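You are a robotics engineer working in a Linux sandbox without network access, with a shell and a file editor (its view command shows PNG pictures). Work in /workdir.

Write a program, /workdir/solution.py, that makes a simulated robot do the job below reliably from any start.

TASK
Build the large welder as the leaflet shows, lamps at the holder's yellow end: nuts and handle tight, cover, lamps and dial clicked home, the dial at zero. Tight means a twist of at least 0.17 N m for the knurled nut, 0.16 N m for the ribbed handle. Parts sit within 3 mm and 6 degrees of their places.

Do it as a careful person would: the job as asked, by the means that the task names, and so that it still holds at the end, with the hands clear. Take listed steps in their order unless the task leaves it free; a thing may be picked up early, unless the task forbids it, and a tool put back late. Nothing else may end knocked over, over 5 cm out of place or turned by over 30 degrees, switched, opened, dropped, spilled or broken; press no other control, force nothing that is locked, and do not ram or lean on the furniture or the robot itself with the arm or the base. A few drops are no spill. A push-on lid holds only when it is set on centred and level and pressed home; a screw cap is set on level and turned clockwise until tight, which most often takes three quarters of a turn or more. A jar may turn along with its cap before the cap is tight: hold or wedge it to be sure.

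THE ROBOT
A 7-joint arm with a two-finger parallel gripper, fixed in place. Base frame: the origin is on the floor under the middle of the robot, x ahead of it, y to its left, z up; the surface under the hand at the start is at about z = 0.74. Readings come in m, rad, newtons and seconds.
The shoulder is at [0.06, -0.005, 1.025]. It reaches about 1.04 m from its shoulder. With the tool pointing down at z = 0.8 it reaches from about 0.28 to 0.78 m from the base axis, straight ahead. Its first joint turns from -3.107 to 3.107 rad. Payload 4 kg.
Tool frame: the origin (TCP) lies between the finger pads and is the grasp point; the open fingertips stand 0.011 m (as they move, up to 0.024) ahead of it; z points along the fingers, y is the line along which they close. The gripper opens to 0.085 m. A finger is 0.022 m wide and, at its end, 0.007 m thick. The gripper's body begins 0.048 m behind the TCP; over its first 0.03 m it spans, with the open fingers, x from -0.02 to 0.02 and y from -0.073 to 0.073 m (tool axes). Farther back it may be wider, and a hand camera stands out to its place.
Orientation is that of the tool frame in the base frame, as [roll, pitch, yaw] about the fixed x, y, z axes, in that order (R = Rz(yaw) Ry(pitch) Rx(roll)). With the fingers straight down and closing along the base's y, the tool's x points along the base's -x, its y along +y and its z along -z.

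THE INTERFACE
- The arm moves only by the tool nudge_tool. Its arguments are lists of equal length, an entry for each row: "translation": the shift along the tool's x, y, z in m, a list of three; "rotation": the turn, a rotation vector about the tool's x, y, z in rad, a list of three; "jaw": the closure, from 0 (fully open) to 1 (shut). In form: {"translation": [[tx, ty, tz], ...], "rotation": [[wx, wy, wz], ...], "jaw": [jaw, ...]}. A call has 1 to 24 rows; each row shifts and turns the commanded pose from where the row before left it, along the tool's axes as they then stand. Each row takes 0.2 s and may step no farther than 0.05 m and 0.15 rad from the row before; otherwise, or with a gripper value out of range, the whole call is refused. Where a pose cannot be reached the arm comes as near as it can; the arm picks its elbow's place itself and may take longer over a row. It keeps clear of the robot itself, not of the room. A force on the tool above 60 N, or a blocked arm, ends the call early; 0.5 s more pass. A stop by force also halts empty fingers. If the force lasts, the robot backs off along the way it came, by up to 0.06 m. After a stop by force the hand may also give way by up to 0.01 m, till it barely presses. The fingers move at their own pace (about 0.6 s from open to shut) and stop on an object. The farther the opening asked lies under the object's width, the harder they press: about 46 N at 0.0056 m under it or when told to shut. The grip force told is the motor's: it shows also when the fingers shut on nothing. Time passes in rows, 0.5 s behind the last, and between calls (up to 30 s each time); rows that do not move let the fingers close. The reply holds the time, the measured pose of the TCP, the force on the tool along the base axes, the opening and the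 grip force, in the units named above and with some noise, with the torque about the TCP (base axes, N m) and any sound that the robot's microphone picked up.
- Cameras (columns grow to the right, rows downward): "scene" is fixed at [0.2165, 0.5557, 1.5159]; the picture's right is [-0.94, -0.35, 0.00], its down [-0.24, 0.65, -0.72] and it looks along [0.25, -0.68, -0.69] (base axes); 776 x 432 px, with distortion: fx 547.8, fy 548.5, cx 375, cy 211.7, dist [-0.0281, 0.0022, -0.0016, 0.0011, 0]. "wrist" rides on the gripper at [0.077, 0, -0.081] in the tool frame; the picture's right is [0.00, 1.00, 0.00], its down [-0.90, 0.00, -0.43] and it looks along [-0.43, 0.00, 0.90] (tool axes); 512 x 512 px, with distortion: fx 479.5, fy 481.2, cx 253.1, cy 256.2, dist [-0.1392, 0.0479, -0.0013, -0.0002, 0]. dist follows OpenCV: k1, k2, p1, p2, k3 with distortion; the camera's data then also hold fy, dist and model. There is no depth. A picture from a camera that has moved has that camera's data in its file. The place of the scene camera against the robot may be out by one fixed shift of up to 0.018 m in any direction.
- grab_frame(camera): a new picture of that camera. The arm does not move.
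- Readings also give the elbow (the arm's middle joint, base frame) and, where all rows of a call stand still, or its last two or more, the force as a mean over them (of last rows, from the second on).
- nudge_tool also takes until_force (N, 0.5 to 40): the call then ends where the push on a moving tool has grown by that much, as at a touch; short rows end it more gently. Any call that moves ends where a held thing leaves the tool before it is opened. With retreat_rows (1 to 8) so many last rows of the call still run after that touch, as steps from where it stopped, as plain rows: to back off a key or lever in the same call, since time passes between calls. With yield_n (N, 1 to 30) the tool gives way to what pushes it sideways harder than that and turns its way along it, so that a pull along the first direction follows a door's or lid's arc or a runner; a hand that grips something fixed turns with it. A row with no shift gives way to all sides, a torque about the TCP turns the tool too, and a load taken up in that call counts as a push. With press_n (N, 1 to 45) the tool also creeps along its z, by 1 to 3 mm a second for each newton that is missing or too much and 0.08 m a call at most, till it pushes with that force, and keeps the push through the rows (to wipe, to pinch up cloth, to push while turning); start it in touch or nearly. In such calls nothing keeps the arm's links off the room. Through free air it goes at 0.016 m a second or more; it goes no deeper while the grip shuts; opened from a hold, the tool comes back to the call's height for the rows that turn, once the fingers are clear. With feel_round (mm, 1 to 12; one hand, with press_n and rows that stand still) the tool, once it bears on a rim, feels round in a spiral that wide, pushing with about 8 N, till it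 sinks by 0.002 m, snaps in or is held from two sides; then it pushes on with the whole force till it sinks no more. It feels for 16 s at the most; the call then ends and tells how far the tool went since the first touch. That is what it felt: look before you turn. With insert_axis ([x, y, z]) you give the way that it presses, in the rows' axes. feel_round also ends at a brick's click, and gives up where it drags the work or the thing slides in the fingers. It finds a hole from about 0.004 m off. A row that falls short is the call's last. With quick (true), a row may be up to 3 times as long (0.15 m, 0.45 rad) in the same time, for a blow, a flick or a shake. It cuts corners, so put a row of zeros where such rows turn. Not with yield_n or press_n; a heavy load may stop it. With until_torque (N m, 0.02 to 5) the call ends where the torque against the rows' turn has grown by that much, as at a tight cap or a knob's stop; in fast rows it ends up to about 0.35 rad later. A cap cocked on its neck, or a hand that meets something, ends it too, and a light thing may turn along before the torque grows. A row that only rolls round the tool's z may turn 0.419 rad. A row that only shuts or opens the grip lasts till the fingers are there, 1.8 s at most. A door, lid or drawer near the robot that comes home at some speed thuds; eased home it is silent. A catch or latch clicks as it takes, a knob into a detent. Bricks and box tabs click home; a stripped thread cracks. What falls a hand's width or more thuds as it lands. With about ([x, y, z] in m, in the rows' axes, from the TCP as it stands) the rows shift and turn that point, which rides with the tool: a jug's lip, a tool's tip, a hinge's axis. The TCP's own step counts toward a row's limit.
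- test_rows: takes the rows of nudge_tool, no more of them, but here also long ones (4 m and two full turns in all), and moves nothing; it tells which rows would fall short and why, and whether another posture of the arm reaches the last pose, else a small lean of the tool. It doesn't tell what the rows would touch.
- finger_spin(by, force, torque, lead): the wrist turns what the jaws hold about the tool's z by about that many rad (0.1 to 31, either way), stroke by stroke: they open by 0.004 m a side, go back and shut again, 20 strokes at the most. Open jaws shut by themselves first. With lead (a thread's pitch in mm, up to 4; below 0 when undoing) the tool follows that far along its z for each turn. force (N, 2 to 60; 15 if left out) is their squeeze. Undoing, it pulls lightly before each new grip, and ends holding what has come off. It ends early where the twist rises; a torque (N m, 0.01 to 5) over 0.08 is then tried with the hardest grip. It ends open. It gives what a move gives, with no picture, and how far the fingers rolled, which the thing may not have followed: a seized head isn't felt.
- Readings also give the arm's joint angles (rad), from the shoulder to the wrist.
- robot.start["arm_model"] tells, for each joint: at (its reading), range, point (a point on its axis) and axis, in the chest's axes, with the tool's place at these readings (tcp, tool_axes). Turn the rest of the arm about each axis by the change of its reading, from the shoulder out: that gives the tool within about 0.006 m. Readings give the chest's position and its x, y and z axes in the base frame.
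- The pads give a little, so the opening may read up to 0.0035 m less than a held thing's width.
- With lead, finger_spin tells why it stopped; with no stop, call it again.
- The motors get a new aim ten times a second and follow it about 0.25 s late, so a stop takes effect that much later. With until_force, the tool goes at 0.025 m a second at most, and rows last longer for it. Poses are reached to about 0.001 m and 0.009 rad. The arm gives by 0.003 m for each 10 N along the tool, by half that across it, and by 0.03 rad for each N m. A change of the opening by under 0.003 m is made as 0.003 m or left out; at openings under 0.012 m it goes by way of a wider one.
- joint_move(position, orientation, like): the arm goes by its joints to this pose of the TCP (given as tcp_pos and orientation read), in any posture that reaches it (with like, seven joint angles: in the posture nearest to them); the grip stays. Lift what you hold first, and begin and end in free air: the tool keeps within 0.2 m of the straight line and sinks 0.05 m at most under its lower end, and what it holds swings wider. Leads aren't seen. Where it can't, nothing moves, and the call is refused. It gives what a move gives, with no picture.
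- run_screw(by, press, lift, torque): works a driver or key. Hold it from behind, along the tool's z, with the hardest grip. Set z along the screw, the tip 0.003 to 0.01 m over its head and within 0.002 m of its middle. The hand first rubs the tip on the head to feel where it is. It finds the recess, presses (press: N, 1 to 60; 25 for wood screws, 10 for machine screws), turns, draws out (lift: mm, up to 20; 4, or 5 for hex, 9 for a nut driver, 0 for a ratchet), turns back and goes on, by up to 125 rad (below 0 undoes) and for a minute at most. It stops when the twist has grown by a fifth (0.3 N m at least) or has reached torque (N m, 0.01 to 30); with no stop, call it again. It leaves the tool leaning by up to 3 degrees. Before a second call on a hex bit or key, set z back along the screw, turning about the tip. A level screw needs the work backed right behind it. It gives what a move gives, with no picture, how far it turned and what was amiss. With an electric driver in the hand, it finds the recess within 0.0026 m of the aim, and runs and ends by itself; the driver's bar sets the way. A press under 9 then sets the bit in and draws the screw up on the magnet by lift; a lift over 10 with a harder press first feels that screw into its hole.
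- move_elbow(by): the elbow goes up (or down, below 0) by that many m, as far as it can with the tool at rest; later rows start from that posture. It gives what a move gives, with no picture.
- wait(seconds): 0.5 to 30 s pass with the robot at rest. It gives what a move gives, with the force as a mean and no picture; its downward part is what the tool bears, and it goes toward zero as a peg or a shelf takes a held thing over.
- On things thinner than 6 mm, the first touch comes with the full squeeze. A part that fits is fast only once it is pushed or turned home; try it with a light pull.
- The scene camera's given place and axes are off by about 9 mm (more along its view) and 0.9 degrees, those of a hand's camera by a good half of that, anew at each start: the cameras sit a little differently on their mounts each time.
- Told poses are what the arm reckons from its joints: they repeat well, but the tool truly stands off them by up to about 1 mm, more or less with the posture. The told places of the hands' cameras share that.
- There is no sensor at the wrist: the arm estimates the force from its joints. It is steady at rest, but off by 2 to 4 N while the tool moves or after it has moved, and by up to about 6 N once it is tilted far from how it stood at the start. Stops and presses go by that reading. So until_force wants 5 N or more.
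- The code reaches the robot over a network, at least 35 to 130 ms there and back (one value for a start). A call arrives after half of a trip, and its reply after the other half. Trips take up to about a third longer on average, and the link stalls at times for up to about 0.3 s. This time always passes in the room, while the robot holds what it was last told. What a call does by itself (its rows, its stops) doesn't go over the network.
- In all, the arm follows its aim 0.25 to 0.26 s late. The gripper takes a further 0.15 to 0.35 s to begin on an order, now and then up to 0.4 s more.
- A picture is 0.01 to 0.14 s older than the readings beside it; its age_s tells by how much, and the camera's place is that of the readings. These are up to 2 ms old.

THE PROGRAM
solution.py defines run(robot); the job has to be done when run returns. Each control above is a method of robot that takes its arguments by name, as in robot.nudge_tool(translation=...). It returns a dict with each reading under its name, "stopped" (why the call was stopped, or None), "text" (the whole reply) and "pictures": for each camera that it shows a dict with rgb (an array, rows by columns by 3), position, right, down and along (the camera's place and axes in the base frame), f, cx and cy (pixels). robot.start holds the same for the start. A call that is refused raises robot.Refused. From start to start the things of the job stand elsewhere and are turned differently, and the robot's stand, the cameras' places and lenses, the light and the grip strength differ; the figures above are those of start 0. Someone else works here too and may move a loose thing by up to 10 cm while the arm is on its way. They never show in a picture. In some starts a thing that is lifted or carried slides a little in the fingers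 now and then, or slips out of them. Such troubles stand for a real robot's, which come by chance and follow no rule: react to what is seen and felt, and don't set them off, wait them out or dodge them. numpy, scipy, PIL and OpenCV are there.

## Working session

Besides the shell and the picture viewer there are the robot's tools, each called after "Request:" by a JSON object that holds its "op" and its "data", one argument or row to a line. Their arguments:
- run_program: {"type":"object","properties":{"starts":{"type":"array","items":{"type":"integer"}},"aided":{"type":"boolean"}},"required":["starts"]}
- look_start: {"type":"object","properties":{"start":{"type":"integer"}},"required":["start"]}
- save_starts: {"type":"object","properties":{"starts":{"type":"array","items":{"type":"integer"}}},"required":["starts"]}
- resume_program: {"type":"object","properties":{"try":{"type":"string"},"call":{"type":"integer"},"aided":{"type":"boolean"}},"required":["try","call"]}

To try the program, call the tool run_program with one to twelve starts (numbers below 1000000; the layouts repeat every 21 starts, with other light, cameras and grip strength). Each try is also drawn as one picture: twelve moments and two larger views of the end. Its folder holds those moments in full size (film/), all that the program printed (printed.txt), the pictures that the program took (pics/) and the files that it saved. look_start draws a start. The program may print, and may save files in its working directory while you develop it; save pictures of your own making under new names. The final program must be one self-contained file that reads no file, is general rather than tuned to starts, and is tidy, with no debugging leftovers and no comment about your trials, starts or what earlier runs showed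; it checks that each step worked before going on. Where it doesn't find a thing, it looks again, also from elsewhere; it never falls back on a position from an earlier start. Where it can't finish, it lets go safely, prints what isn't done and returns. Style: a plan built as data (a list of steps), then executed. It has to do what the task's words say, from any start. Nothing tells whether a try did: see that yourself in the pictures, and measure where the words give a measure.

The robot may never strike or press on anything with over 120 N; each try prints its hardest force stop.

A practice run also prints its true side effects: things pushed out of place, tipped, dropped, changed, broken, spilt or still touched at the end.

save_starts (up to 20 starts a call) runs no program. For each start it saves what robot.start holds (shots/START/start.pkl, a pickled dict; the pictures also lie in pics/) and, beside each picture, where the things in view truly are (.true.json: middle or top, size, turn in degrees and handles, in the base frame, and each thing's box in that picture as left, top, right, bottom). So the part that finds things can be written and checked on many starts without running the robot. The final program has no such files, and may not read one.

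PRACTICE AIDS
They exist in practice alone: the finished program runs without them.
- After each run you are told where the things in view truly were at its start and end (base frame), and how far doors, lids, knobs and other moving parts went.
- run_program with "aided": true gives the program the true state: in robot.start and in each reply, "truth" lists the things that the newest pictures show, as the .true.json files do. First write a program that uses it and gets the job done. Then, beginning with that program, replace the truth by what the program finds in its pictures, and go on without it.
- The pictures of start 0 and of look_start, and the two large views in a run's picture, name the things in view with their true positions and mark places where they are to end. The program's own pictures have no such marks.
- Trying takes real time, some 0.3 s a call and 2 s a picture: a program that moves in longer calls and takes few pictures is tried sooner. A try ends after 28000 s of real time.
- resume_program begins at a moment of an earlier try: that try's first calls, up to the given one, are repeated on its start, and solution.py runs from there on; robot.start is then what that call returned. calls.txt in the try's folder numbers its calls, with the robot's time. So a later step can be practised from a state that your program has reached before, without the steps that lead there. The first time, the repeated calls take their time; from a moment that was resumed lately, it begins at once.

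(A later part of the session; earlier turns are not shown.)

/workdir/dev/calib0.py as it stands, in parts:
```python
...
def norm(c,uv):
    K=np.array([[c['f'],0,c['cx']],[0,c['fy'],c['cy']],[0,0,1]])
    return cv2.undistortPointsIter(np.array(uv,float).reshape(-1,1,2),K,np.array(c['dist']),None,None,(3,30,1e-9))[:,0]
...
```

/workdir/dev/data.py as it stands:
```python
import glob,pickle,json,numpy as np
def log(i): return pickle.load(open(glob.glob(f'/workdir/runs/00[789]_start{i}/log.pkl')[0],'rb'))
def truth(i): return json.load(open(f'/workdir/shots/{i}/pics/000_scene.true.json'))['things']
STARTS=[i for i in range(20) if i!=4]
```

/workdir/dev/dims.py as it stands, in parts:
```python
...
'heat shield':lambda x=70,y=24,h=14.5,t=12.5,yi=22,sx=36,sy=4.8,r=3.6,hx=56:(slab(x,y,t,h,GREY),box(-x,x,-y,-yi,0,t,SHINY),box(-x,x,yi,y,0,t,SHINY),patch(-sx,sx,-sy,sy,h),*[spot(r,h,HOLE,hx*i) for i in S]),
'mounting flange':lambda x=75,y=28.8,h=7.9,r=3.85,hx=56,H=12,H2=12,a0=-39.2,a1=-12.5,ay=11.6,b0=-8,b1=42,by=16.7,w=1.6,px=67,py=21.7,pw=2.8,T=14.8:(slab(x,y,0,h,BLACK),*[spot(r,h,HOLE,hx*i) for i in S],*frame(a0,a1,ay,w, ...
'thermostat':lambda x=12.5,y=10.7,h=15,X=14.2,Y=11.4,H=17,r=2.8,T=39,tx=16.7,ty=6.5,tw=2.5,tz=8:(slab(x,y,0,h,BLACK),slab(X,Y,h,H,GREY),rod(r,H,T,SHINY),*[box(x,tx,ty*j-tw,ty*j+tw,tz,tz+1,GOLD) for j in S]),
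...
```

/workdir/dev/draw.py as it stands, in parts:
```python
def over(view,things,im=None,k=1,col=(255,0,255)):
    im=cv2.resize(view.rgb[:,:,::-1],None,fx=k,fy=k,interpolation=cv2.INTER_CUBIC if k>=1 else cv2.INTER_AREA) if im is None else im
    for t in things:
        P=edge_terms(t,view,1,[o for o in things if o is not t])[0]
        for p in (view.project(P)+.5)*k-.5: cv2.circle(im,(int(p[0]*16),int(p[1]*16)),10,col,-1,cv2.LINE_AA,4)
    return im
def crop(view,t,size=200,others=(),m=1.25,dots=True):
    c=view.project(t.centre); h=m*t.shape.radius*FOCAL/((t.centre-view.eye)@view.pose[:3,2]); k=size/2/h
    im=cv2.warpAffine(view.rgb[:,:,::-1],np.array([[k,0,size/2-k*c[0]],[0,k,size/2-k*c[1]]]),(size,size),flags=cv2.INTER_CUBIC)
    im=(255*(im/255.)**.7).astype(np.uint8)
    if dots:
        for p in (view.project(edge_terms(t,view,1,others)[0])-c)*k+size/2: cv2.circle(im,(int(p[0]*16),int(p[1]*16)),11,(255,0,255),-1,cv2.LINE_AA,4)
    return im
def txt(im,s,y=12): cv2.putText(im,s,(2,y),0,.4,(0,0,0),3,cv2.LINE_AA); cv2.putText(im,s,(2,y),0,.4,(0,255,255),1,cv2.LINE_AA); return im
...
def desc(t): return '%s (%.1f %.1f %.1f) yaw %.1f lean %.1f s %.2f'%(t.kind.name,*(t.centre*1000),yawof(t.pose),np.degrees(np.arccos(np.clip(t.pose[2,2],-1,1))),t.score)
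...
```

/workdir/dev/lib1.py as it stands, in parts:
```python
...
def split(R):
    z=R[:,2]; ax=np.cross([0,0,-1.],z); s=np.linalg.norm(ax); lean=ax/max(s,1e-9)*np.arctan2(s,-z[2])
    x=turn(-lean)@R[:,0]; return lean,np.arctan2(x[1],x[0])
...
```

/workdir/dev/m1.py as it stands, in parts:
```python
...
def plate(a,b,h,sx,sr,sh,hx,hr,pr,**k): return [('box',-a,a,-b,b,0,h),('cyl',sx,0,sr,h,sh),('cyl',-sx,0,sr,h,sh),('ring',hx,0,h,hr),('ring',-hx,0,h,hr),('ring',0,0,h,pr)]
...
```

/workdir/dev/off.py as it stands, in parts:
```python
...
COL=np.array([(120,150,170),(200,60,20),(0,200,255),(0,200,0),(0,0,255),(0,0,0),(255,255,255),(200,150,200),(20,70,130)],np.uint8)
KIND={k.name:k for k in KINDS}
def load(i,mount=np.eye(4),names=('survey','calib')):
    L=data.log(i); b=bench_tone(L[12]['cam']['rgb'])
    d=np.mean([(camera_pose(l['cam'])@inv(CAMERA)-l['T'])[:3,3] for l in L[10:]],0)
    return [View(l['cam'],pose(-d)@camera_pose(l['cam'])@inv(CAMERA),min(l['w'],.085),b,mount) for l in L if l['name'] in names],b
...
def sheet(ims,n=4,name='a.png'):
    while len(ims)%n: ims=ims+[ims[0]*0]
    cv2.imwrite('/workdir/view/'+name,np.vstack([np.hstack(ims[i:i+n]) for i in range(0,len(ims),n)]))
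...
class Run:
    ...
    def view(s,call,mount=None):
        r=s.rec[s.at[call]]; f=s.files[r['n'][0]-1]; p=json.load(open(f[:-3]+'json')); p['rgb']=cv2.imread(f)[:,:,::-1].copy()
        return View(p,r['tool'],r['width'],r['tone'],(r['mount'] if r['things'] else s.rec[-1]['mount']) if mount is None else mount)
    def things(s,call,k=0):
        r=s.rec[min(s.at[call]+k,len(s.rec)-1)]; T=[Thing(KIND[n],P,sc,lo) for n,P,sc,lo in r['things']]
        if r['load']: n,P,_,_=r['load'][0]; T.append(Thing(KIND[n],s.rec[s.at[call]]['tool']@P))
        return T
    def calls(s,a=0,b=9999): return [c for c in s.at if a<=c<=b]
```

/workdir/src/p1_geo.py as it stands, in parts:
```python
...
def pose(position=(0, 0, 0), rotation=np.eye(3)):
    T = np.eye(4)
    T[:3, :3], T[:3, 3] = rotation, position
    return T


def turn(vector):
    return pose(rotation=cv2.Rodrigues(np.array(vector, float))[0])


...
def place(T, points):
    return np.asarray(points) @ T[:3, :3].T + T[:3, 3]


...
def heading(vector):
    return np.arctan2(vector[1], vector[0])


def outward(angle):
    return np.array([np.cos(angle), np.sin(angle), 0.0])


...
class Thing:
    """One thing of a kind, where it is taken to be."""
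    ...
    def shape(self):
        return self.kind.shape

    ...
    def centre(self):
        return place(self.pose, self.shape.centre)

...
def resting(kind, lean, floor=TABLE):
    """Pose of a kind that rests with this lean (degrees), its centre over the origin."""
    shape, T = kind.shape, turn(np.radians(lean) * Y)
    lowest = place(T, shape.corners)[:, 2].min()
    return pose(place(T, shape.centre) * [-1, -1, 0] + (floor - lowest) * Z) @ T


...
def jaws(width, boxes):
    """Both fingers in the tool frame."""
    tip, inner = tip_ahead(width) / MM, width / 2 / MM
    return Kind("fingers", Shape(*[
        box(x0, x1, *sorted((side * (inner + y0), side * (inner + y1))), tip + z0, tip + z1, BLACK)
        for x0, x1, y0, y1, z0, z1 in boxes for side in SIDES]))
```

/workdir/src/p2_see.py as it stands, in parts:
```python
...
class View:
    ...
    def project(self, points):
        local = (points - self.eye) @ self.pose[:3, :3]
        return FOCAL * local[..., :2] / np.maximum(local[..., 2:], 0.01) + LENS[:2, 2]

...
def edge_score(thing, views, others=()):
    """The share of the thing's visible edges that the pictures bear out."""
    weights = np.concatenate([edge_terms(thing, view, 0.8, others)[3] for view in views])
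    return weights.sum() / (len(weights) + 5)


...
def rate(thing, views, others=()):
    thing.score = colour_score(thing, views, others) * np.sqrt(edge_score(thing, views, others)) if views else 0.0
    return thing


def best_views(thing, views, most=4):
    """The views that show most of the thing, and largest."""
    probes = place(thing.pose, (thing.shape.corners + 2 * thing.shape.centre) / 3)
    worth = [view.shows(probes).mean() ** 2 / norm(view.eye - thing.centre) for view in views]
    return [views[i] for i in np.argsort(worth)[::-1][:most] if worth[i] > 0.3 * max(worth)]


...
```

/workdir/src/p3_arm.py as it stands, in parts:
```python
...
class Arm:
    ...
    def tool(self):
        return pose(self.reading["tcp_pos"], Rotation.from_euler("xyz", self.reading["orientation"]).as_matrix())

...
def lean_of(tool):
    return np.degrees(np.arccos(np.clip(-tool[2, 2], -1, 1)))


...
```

```bash
cd /workdir/dev && export OMP_NUM_THREADS=1 OPENBLAS_NUM_THREADS=1 && cat > t21.py <<'E'
from off import *
# in-hand motion: apparent shift along x only (1-dof, loose), per carry
for name in sys.argv[1:]:
    r=Run(name.replace('_','_start')); prev=None; out=[]
    for j,q in enumerate(r.rec):
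        if not q['load']: prev=None; continue
        c=q['n'][1]; v=r.view(c); n,P,_,_=q['load'][0]; tool=v.tool
        if prev is None: P0=P; line=[n[:9]+'@%d l%.0f'%(c,lean_of(tool))]; out.append(line); prev=P; vals=[]; line.append(vals)
        fingers=[Thing(jaws(round(v.width,3),BULK),tool)]
        ways=np.zeros((4,6)); ways[0,:3],ways[1,:3],ways[2,:3],ways[3,3:]=*tool[:3,:3].T,tool[:3,1]
        opts=[fit(Thing(KIND[n],tool@pose((dx,0,0))@P0),[v],ways[:2]*[[.003],[.0003]],fingers,blurs=(3,2,1.5,1,.8,.8)) for dx in (-.002,0,.002,.004)]
        sc=[edge_score(o,[v],fingers) for o in opts]; s=opts[int(np.argmax(sc))]
        vals.append((c,((inv(tool)@s.pose)[0,3]-P0[0,3])*1000,max(sc)))
    print(name,len(out),'carries')
    for l,vals in out:
        x=np.array([a[1] for a in vals]); e=np.array([a[2] for a in vals])
        if np.ptp(x)>.7 or abs(x[0])>.8: print('  ',l,' '.join('%d:%.1f(%.0f)'%(c,a,100*b) for c,a,b in vals)[:170])
E
python3 t21.py 013_7 013_4 013_3 013_0 013_8 2>&1 | head -60
```

```text
013_7 20 carries
   knurled n@313 l0 313:-0.5(76) 316:-0.5(76) 318:-0.5(78) 322:0.6(75)
   thermosta@386 l31 386:-0.3(60) 389:-0.1(65) 391:-0.5(69) 395:-1.6(65) 397:-2.0(63) 401:-1.5(64) 403:-1.6(66) 407:-1.6(66) 409:-2.0(64) 413:-0.5(65) 415:-1.6(67) 419:-1.6(63) 421:-0.3(65) 4
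   thermosta@443 l0 443:-0.1(72) 446:0.5(71) 448:1.6(71) 453:1.6(74) 455:1.6(70) 459:1.5(70) 461:1.6(72) 466:1.6(74) 468:1.6(74) 472:0.5(71) 474:1.5(71) 479:1.6(72) 481:1.6(72) 486:0.3(66)
   cooler@528 l12 528:1.5(57) 532:-0.0(62) 534:0.2(64) 537:0.0(66) 539:0.1(65) 543:0.1(62) 545:0.2(64) 549:1.6(65) 551:0.2(71)
   dial@604 l15 604:0.3(71) 608:1.1(76) 610:1.1(74) 614:0.8(72)
013_4 17 carries
   cover@434 l0 434:0.7(63) 438:0.5(59) 440:1.5(59) 444:0.4(62)
013_3 16 carries
   cooler@465 l15 465:-1.0(69) 469:-0.9(73) 471:-1.0(74) 474:-0.9(72) 476:-0.9(73) 480:-0.9(73) 482:-1.0(74) 486:-0.9(72) 488:-0.9(72) 492:-0.9(73) 494:-0.9(73) 498:-0.9(72) 500:-0.9(72) 5
013_0 13 carries
   short spa@252 l0 252:-0.2(73) 255:-1.1(78) 257:-1.1(77) 260:-0.8(71)
013_8 4 carries
```

```bash
cd /workdir && for s in 0 3 4 7 8; do echo -n "$s: "; grep "==\| down \|FELT" runs/013_start$s/log.txt | awk '{ if ($3=="==") printf "| %s ", substr($4 $5,1,9); else if ($3=="down") printf "%s ", $4; else printf "F%s ", $6 }'; echo; done
```

```text
0: | platecpu 0.1 | probecpu 0.2 | firstheat 0.1 | secondhea 0.1 | firstcera 0.4 | secondcer 0.1 | heatshiel 0.1 | firstshor 0.6 | secondsho -0.7 | flangecpu 0.5 | firstnut 6.2 | secondnut -0.0 6.1 | thermosta 
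3: | platecpu 0.2 | probecpu 0.0 | firstheat -0.1 | secondhea 0.1 | firstcera 0.3 | secondcer 0.1 | heatshiel -0.1 | firstshor 0.4 | secondsho 0.2 | flangecpu 0.3 | firstnut 6.4 | secondnut -0.3 6.4 | thermosta 4.7 F4.4 4.6 F4.2 4.7 F4.4 0.0 4.8 F0.3 | coolercpu 2.5 F2.5 2.5 F2.7 2.6 F2.6 
4: | platecpu 0.6 | probecpu 0.5 | firstheat 1.1 | secondhea -0.5 | firstcera 0.5 | secondcer 0.7 | heatshiel 0.6 | firstshor 0.8 | secondsho 1.0 | flangecpu 0.4 | firstnut -0.1 6.7 | secondnut 6.8 | thermosta 5.3 F0.6 | coolercpu 5.2 F0.9 | covercpu 2.1 | dialcpu 13.4 F3.1 | whitelamp 
7: | platecpu 0.3 | probecpu 0.0 | firstheat 0.0 | secondhea -0.1 | firstcera 0.4 | secondcer 0.1 | heatshiel 0.1 | firstshor 0.2 | secondsho 0.3 | flangecpu 0.3 | firstnut 7.9 | secondnut -0.1 6.0 | thermosta 4.2 F1.5 4.4 F1.5 4.3 F1.9 0.8 6.6 F6.6 6.7 F6.5 6.7 F6.5 1.9 4.8 F0.4 | coolercpu 3.4 F3.2 4.7 F0.9 | covercpu 1.3 | dialcpu 1.6 | whitelamp 
8: | platecpu 0.1 | probecpu -0.7 | firstheat -0.2 | secondhea 0.0 | firstcera 
```

```bash
cd /workdir/dev && export OMP_NUM_THREADS=1 OPENBLAS_NUM_THREADS=1 && cat > t22.py <<'E'
from off import *
ims=[]
for it in sys.argv[1:]:
    name,cs=it.split(':'); r=Run(name.replace('_','_start')); p=None
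    for c in map(int,cs.split(',')):
        v=r.view(c); t=r.things(c,0)[-1]
        if p is None: p=v.project(t.centre); k=170/(t.shape.radius*FOCAL/norm(t.centre-v.eye))
        im=cv2.warpAffine(v.rgb[:,:,::-1],np.array([[k,0,170-k*p[0]],[0,k,170-k*p[1]]]),(340,340),flags=cv2.INTER_CUBIC); im=(255*(im/255.)**.6).astype(np.uint8)
        for y in range(20,340,40): im[y,::4]=(0,0,255)
        ims.append(txt(im,'%s:%d w%.1f'%(name,c,v.width*1000)))
sheet(ims,4)
E
python3 t22.py 013_7:443,446,448,486 013_7:313,316,318,322 013_0:252,255,257,260
```

```text
(no output)
```

View /workdir/view/a.png

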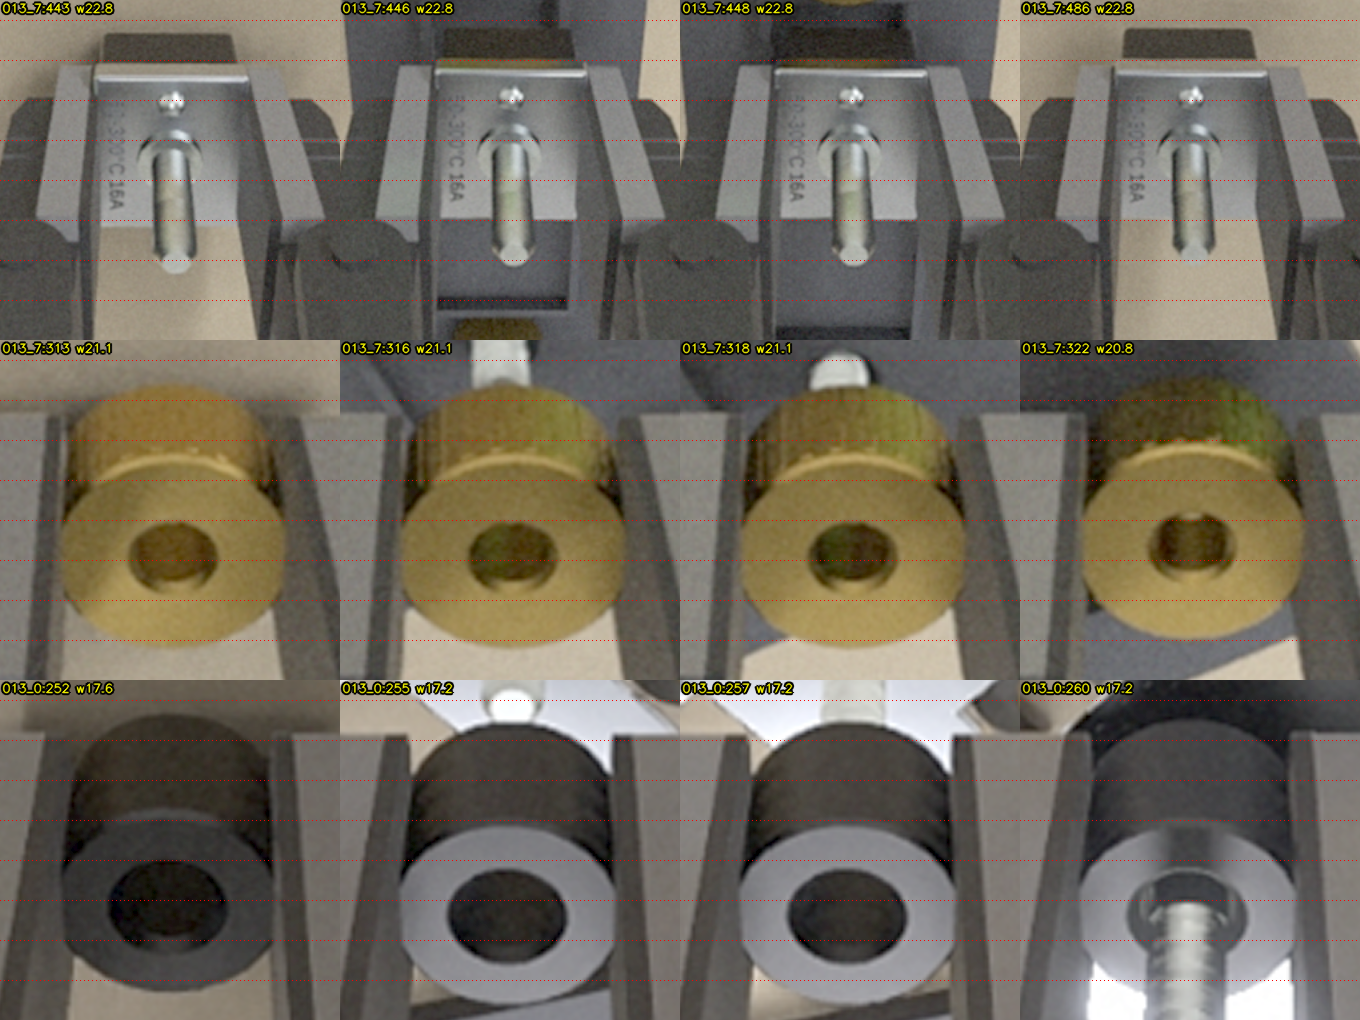

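```bash
cd /workdir/dev
ls *.pkl; cat t8.py | head -40; cat data.py; cat t6.py | head -30
```

```text
found0.pkl
found1.pkl
found10.pkl
found11.pkl
found12.pkl
found13.pkl
found14.pkl
found15.pkl
found16.pkl
found17.pkl
found18.pkl
found19.pkl
found2.pkl
found3.pkl
found5.pkl
found6.pkl
found7.pkl
found8.pkl
found9.pkl
mounts.pkl
mounts2.pkl
tones.pkl
from off import *
def kind_of(n):
    for k in KINDS:
        if all(w in n for w in k.name.split()): return k
def info(p,r):
    T,g,goal=r; c=place(inv(g.tool),p.kind.hold[0]*MM*Z)
    return ' %s %.0f/%.0f d%.1f u%.0f w%.0f+%.0f r%.0f;'%(p.kind.name[:7],lean_of(T),lean_of(goal@g.tool),1000*(tip_ahead(g.width)-c[2]),c[0]*1000,g.width*1000,(g.opening-g.width)*1000,np.degrees(T[2,1]))
for i in [int(a) for a in sys.argv[1:]]:
    F=[Thing(KIND[n],T,s) for n,T,s in pickle.load(open(f'found{i}.pkl','rb'))]; th=[F[0]]
    for g in truth(i):
        k=kind_of(g['name'])
        if k is None or k.name.endswith('lamp'): continue
        th.append(Thing(k,pose((*g['centre'][:2],0))@turn(np.radians(g['yaw'])*Z)@resting(k,0,g['foot_top_z'][0])))
    for f in F:
        if not any(t.kind is f.kind for t in th):
            if f.kind.hold and abs(f.pose[2,2])<.5: f.pose=raised(f.pose,-headroom([f]))
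            th.append(f)
    s='';t0=time.time(); order=[PLATE,PROBE,HEATER,CERAMIC,SHIELD,SPACER,FLANGE,NUT,THERMOSTAT,COOLER,COVER,DIAL,WHITE_LAMP,RED_LAMP,HANDLE]
    for p in sorted([t for t in th if t.kind in order],key=lambda t:order.index(t.kind)):
        th.remove(p); start=tool_for([0,.1,0,1.6,0,1.4,0])
        goals=spun(pose((F[0].centre[0],F[0].centre[1],.95))@turn(-PI/2*Z),24 if p.kind.same==0 else p.kind.same)
        r=plan_carry(p,goals,th,start)
        if r is None:
            s+=' STAGE'; lean=round(np.degrees(np.arccos(p.pose[2,2]*.9999))/90)*90
            goals=[pose((.45,.6,0))@turn(a*Z)@G for a in np.arange(12)*PI/6 for G in spun(resting(p.kind,lean),2 if lean==90 else 1)]
            r=plan_carry(p,goals,th,start)
        if r is None: s+=' NONE:'+desc(p)[:-7]+';'; continue
        if lean_of(r[0])>20 or s.endswith('STAGE') or abs(r[0][2,1])>.05: s+=info(p,r)
    print(i,'%.0fs'%(time.time()-t0),s)
import glob,pickle,json,numpy as np
def log(i): return pickle.load(open(glob.glob(f'/workdir/runs/00[789]_start{i}/log.pkl')[0],'rb'))
def truth(i): return json.load(open(f'/workdir/shots/{i}/pics/000_scene.true.json'))['things']
STARTS=[i for i in range(20) if i!=4]
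from off import *
import json
Ms=pickle.load(open('mounts2.pkl','rb'))
for i in [int(a) for a in sys.argv[1:]] or STARTS:
    V,b=load(i,Ms[i][0]); h=Thing(HOLDER,Ms[i][1]); known=[h]; t0=time.time()
    for v in V: v.explain(h)
    low,high=h.centre+[-.29,-.54,0],h.centre+[.37,.54,0]
    for kinds in (KINDS[1:8],KINDS[8:]):
        want=[k for k in kinds for _ in range(k.count)]; known+=search(want,V,low,high,known)
    miss=[k.name for k in KINDS if sum(t.kind is k for t in known)<k.count]
    print(i,'%.0fs'%(time.time()-t0),'MISS',miss,' '.join('%s %.2f'%(t.kind.name[:7],t.score) for t in known[1:] if t.score<.56))
    for g in truth(i):
        c=np.array(g['centre']); k=min(known,key=lambda k:norm(k.centre-c)); d=(k.centre-c)*1000
        dy=abs(wrap(np.radians(g['yaw']-yawof(k.pose))*max(1,k.kind.same)))*(k.kind.same>0)
        if norm(d)>2.6 or k.kind.name.split()[-1] not in g['name'] or dy>.1: print('    ',g['name'],c*1000,g['yaw'],g['tilt'],'->',desc(k))
    pickle.dump([(k.kind.name,k.pose,k.score) for k in known],open(f'found{i}.pkl','wb'))
```

```bash
cd /workdir/dev && export OMP_NUM_THREADS=1 OPENBLAS_NUM_THREADS=1 && sed -i 's/H=12,H2=12,a0=-39.2,a1=-12.5,ay=11.6/H=11.6,H2=11.6,a0=-41,a1=-13,ay=12/' dims.py && LOOSE=1 ONLY="flange" python3 ba.py 013_7 013_4 013_3 013_0 012_3 012_7 2>&1 | tail -1; grep stock ../runs/013_start8/log.txt | tr ';' '\n' | grep -i "leaf\|ceram\|probe\|lamp"; python3 s.py 013 8 probe 1 | head; python3 s.py 013 8 "first ceramic" 1 | head -12;  python3 s.py 013 0 "thermostat" 1 | head -5
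```

```text
mounting flange 0.75 x=75.02 y=28.85 h=7.45 r=3.86 hx=56.03 H=11.01 H2=10.66 a0=-40.94 a1=-12.77 ay=12.05 b0=-7.96 b1=41.95 by=16.60 w=1.53 px=66.87 py=21.96 pw=2.86 T=14.29
 leaflet (846.4 -241.3 870.6) yaw 3.2 lean 29.0 s 0.44
 white lamp (747.1 -171.7 747.5) yaw -20.3 lean 90.0 s 0.82
 red lamp (559.0 -182.3 758.2) yaw -23.3 lean 90.0 s 0.78
 ceramic spacer (618.4 103.8 751.7) yaw 0.0 lean 0.0 s 0.64
 ceramic spacer (895.5 -43.0 755.0) yaw -1.4 lean 90.0 s 0.62
 temperature probe (581.3 -195.5 770.7) yaw 0.0 lean 0.0 s 0.58
 70 == probe cpu 25 [-0.34, 0.89, 0.14, 0.78, -0.04, 1.62, 0.43]
 74 seen red lamp (558.6 -183.0 756.3) yaw -19.7 lean 90.0 s 0.00 [-0.7 -1.3 -1.9 | -0 -0 62] [2. 0.2]
 74 seen temperature probe (581.6 -195.5 771.2) yaw 0.0 lean 0.0 s 0.63 [0.2 -0.0 0.5 | 0 0 0] 
 74 SOUGHT red lamp (729.1 -92.4 757.9) yaw -55.7 lean 90.0 s 0.77
 76 last 0.58 [-0.6 0.5 0.0 | 0 0 0] lean 0
 79 gripped 12.4/12.2 48N [0.1 0.6 0.0 | 4 5 -2]
 80 hand [-0.2 -0.0 -0.0 e 0.71
 83 hand [-0.1 0.1 0.0 e 0.69
 83 base [-0.2 0.1 0.0 | -0 0 -0] arm [0.0 0.1 0.0 | -1 3 -1]
 85 hand [-0.0 0.0 0.0 e 0.72
 145 == first ceramic spacer cpu 35 [-0.4, 0.86, 0.0, 0.95, 0.06, 1.48, 0.39]
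 149 seen ceramic spacer (898.1 -44.0 746.9) yaw -0.7 lean 90.0 s 0.26 [2.6 -1.2 -8.1 | -0 0 12] [25.6 24.6]
 149 SOUGHT ceramic spacer (895.5 -43.0 755.0) yaw -1.4 lean 90.0 s 0.00
 153 seen ceramic spacer (897.4 -43.9 747.1) yaw -1.1 lean 90.0 s 0.26 [1.9 -1.0 -7.9 | -0 0 4] [25.8 24.7]
 153 SOUGHT ceramic spacer (895.5 -43.0 755.0) yaw -1.4 lean 90.0 s 0.00
 157 seen ceramic spacer (898.3 -44.5 745.6) yaw -0.6 lean 90.0 s 0.27 [2.7 -1.7 -9.4 | -0 0 14] [27.3 25.8]
 157 SOUGHT ceramic spacer (916.7 -82.8 748.7) yaw 163.5 lean 90.0 s 0.48
 157 TROUBLE there is no place to look from
 160 TROUBLE there is no place to look from
 161 TROUBLE there is no place to look from
 162 TROUBLE there is no place to look from
 163 TROUBLE there is no place to look from
 363 == thermostat cpu 50 [-0.13, 0.81, 0.05, 0.91, -0.01, 1.58, 0.17]
 367 seen thermostat (527.6 -47.4 759.1) yaw -92.5 lean 0.0 s 0.52 [-0.2 -0.3 -0.0 | 0 0 -11] [52.2 32.5 48.1 31.9]
 367 TROUBLE there is no clear way for the hand
 372 seen thermostat (527.6 -47.6 759.3) yaw -92.7 lean 0.0 s 0.52 [0.0 -0.2 0.2 | 0 0 -3] [51.6 32.5 47.6 33.4]
 372 TROUBLE there is no clear way for the hand
```

```bash
cd /workdir/dev && export OMP_NUM_THREADS=1 OPENBLAS_NUM_THREADS=1 && cat > t23.py <<'E'
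from off import *
ims=[]
for it in sys.argv[2:]:
    name,cs=it.split(':'); r=Run(name.replace('_','_start'))
    for c in map(int,cs.split(',')):
        v=r.view(c); t=min([t for t in r.things(c,2) if sys.argv[1] in t.kind.name],key=lambda t:norm(v.project(t.centre)-272))
        a=crop(v,t,230,dots=False,m=1.05); v.rgb=COL[np.minimum(v.labels,8)][:,:,::-1]; b=crop(v,t,230,dots=False,m=1.05)
        ims.append(np.vstack([txt(a,'%s:%d'%(name,c)),b]))
sheet(ims,6)
E
python3 -c "
from off import *
for s,a in ((0,363),(4,367),(7,376),(3,376)): print(Run('013_start%d'%s).calls(a,a+8))
"; python3 t23.py thermo 013_0:365,367 013_4:369,371 013_7:378,380
```

```text
[363, 365, 367, 370]
[367, 369, 371, 373]
[376, 378, 380, 382]
[378, 380, 384]
```

View /workdir/view/a.png

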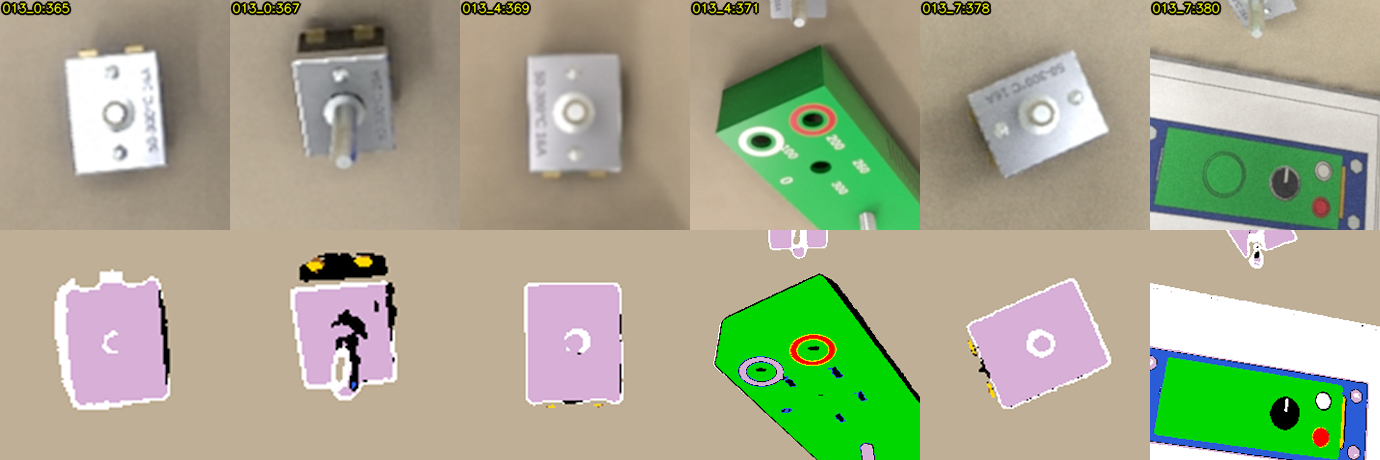

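```bash
cd /workdir/dev && export OMP_NUM_THREADS=1 OPENBLAS_NUM_THREADS=1 && cat > t24.py <<'E'
from off import *
r=Run('013_start8'); T=r.things(r.calls(47)[0]); cs=r.calls(0,46)
V=[r.view(c) for c in cs]
t=[t for t in T if t.kind is CERAMIC and t.centre[0]>.85][0]; L=[t for t in T if t.kind is LEAFLET][0]
ims=[]
for v in best_views(t,V,2)+[r.view(149)]:
    ims.append(cv2.resize(over(v,[L,t]),(440,440)))
row=[]
for s in (0,3,4,7,8):
    r=Run('013_start%d'%s); T=r.things(r.calls(47)[0]); V=[r.view(c) for c in r.calls(0,46)]
    h=[t for t in T if t.kind is HANDLE][0]
    for v in best_views(h,V,2)[:2]: row.append(crop(v,h,220,dots=False,m=1.1)); cv2.circle(row[-1],tuple(int(a) for a in (v.project(h.pose[:3,3])-v.project(h.centre))*220/2/(1.1*h.shape.radius*FOCAL/((h.centre-v.eye)@v.pose[:3,2]))+110),12,(0,0,255),1)
row=(row+row)[:12]
cv2.imwrite('../view/a.png',np.vstack([np.hstack(ims),np.hstack(row[:6]),np.hstack(row[6:])]))
E
python3 t24.py; grep -o "leaflet middle[^;]*" ../runs/013_start8/*.txt | head -2; python3 -c "
from off import *
for s in (0,3,4,7,8):
    r=Run('013_start%d'%s); T=r.things(r.calls(47)[0]); print([desc(t) for t in T if t.kind is LEAFLET])
    tr=pickle.load(open(r.d+'/truth.pkl','rb')); print([ (g['centre'],g['size'],g['yaw']) for c,L in tr for g in L if 'leaflet' in g['name']][:1])
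"
```

```text
['leaflet (876.5 -153.9 870.6) yaw 2.7 lean 29.0 s 0.57']
[]
[]
[]
[]
[]
['leaflet (835.4 -240.2 870.6) yaw 1.9 lean 29.0 s 0.48']
[]
['leaflet (846.4 -241.3 870.6) yaw 3.2 lean 29.0 s 0.44']
[]
```

View /workdir/view/a.png

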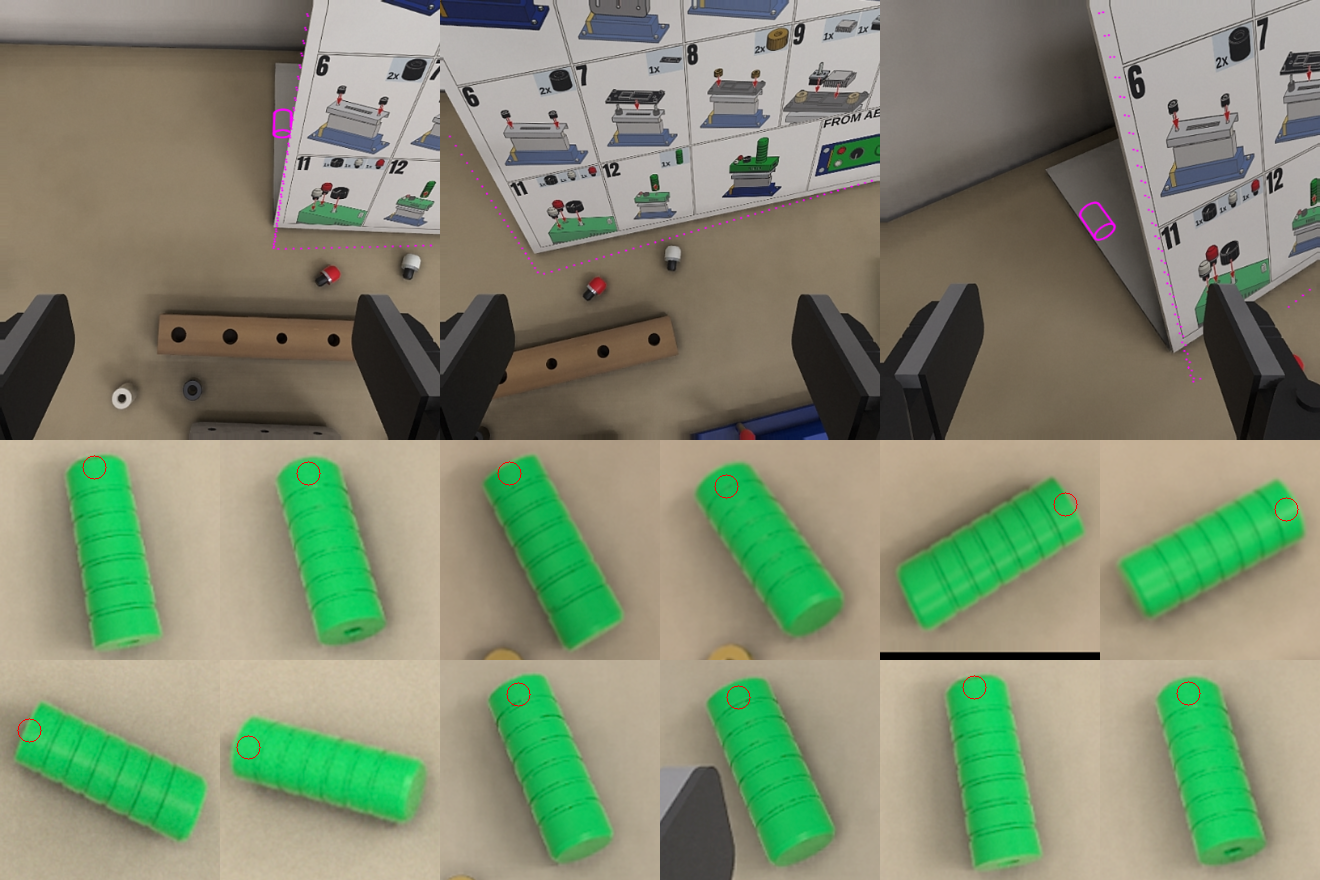

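```bash
cd /workdir/dev && export OMP_NUM_THREADS=1 OPENBLAS_NUM_THREADS=1 && cat > t25.py <<'E'
from off import *
import json
print([ (g['centre'],g.get('size'),g['yaw']) for i in range(20) for g in truth(i) if 'leaflet' in g['name']][:3])
# groove profile of the handle
for s in (0,3,7,8):
    r=Run('013_start%d'%s); T=r.things(r.calls(47)[0]); V=[r.view(c) for c in r.calls(0,46)]
    h=[t for t in T if t.kind is HANDLE][0]
    v=best_views(h,V,1)[0]; zs=np.arange(-3,96,.25)*MM; prof=0
    e=place(inv(h.pose),v.eye); a0=heading(e)
    for a in a0+np.linspace(-.5,.5,9):
        p=np.float32(v.project(place(h.pose,.0165*outward(a)+np.outer(zs,Z))))
        prof=prof+cv2.remap(v.rgb[:,:,1].astype(np.float32),p[None,:,0],p[None,:,1],cv2.INTER_CUBIC)[0]
    d=cv2.GaussianBlur(prof[None],(0,0),8)[0]-prof
    k=[i for i in range(8,len(zs)-8) if d[i]==d[i-8:i+9].max() and d[i]>.25*d[30:-30].max()]
    print(s,zs[k]*1000)
# leaflet: triangulate by fit with free lean
for s,c in ((0,(.91,-.154,-1)),(7,(.876,-.249,1)),(4,(.854,-.225,-4))):
    r=Run('013_start%d'%s); V=[r.view(c) for c in r.calls(0,46)]
    best=None
    for dx in np.arange(-.04,0.011,.005):
      for lean in (25,29,33):
        t=Thing(LEAFLET,pose((c[0]+dx,c[1],0))@turn(np.radians(c[2])*Z)@resting(LEAFLET,lean)); vs=best_views(t,V,6)
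        F=np.diag([.01,.01,.001,0,.05,.05]); t=rate(fit(t,vs,F),vs)
        if best is None or t.score>best.score: best=t
    print(s,desc(best),'foot',place(best.pose,(0,0,0))*1000)
    ims=[cv2.resize(over(v,[best]),(440,440)) for v in best_views(best,V,3)]
sheet(ims,3)
E
python3 t25.py
```

```text
[]
0 [ 0.5  19.25 31.25 43.5  55.25 67.5  79.25]
3 [14.5  26.5  38.75 50.75 62.75 74.75]
7 [14.5  26.5  38.5  50.5  62.5  74.75 93.5 ]
8 [12.   23.75 26.5  36.   48.   50.5  60.   62.5  74.5 ]
0 leaflet (891.4 -157.9 865.4) yaw -0.6 lean 30.2 s 0.82 foot [ 815.46 -157.04  737.75]
7 leaflet (854.8 -249.0 874.2) yaw 1.3 lean 30.1 s 0.77 foot [ 779.04 -250.37  746.48]
4 leaflet (834.2 -221.0 865.4) yaw -4.0 lean 30.0 s 0.82 foot [ 758.95 -215.2   737.47]
```

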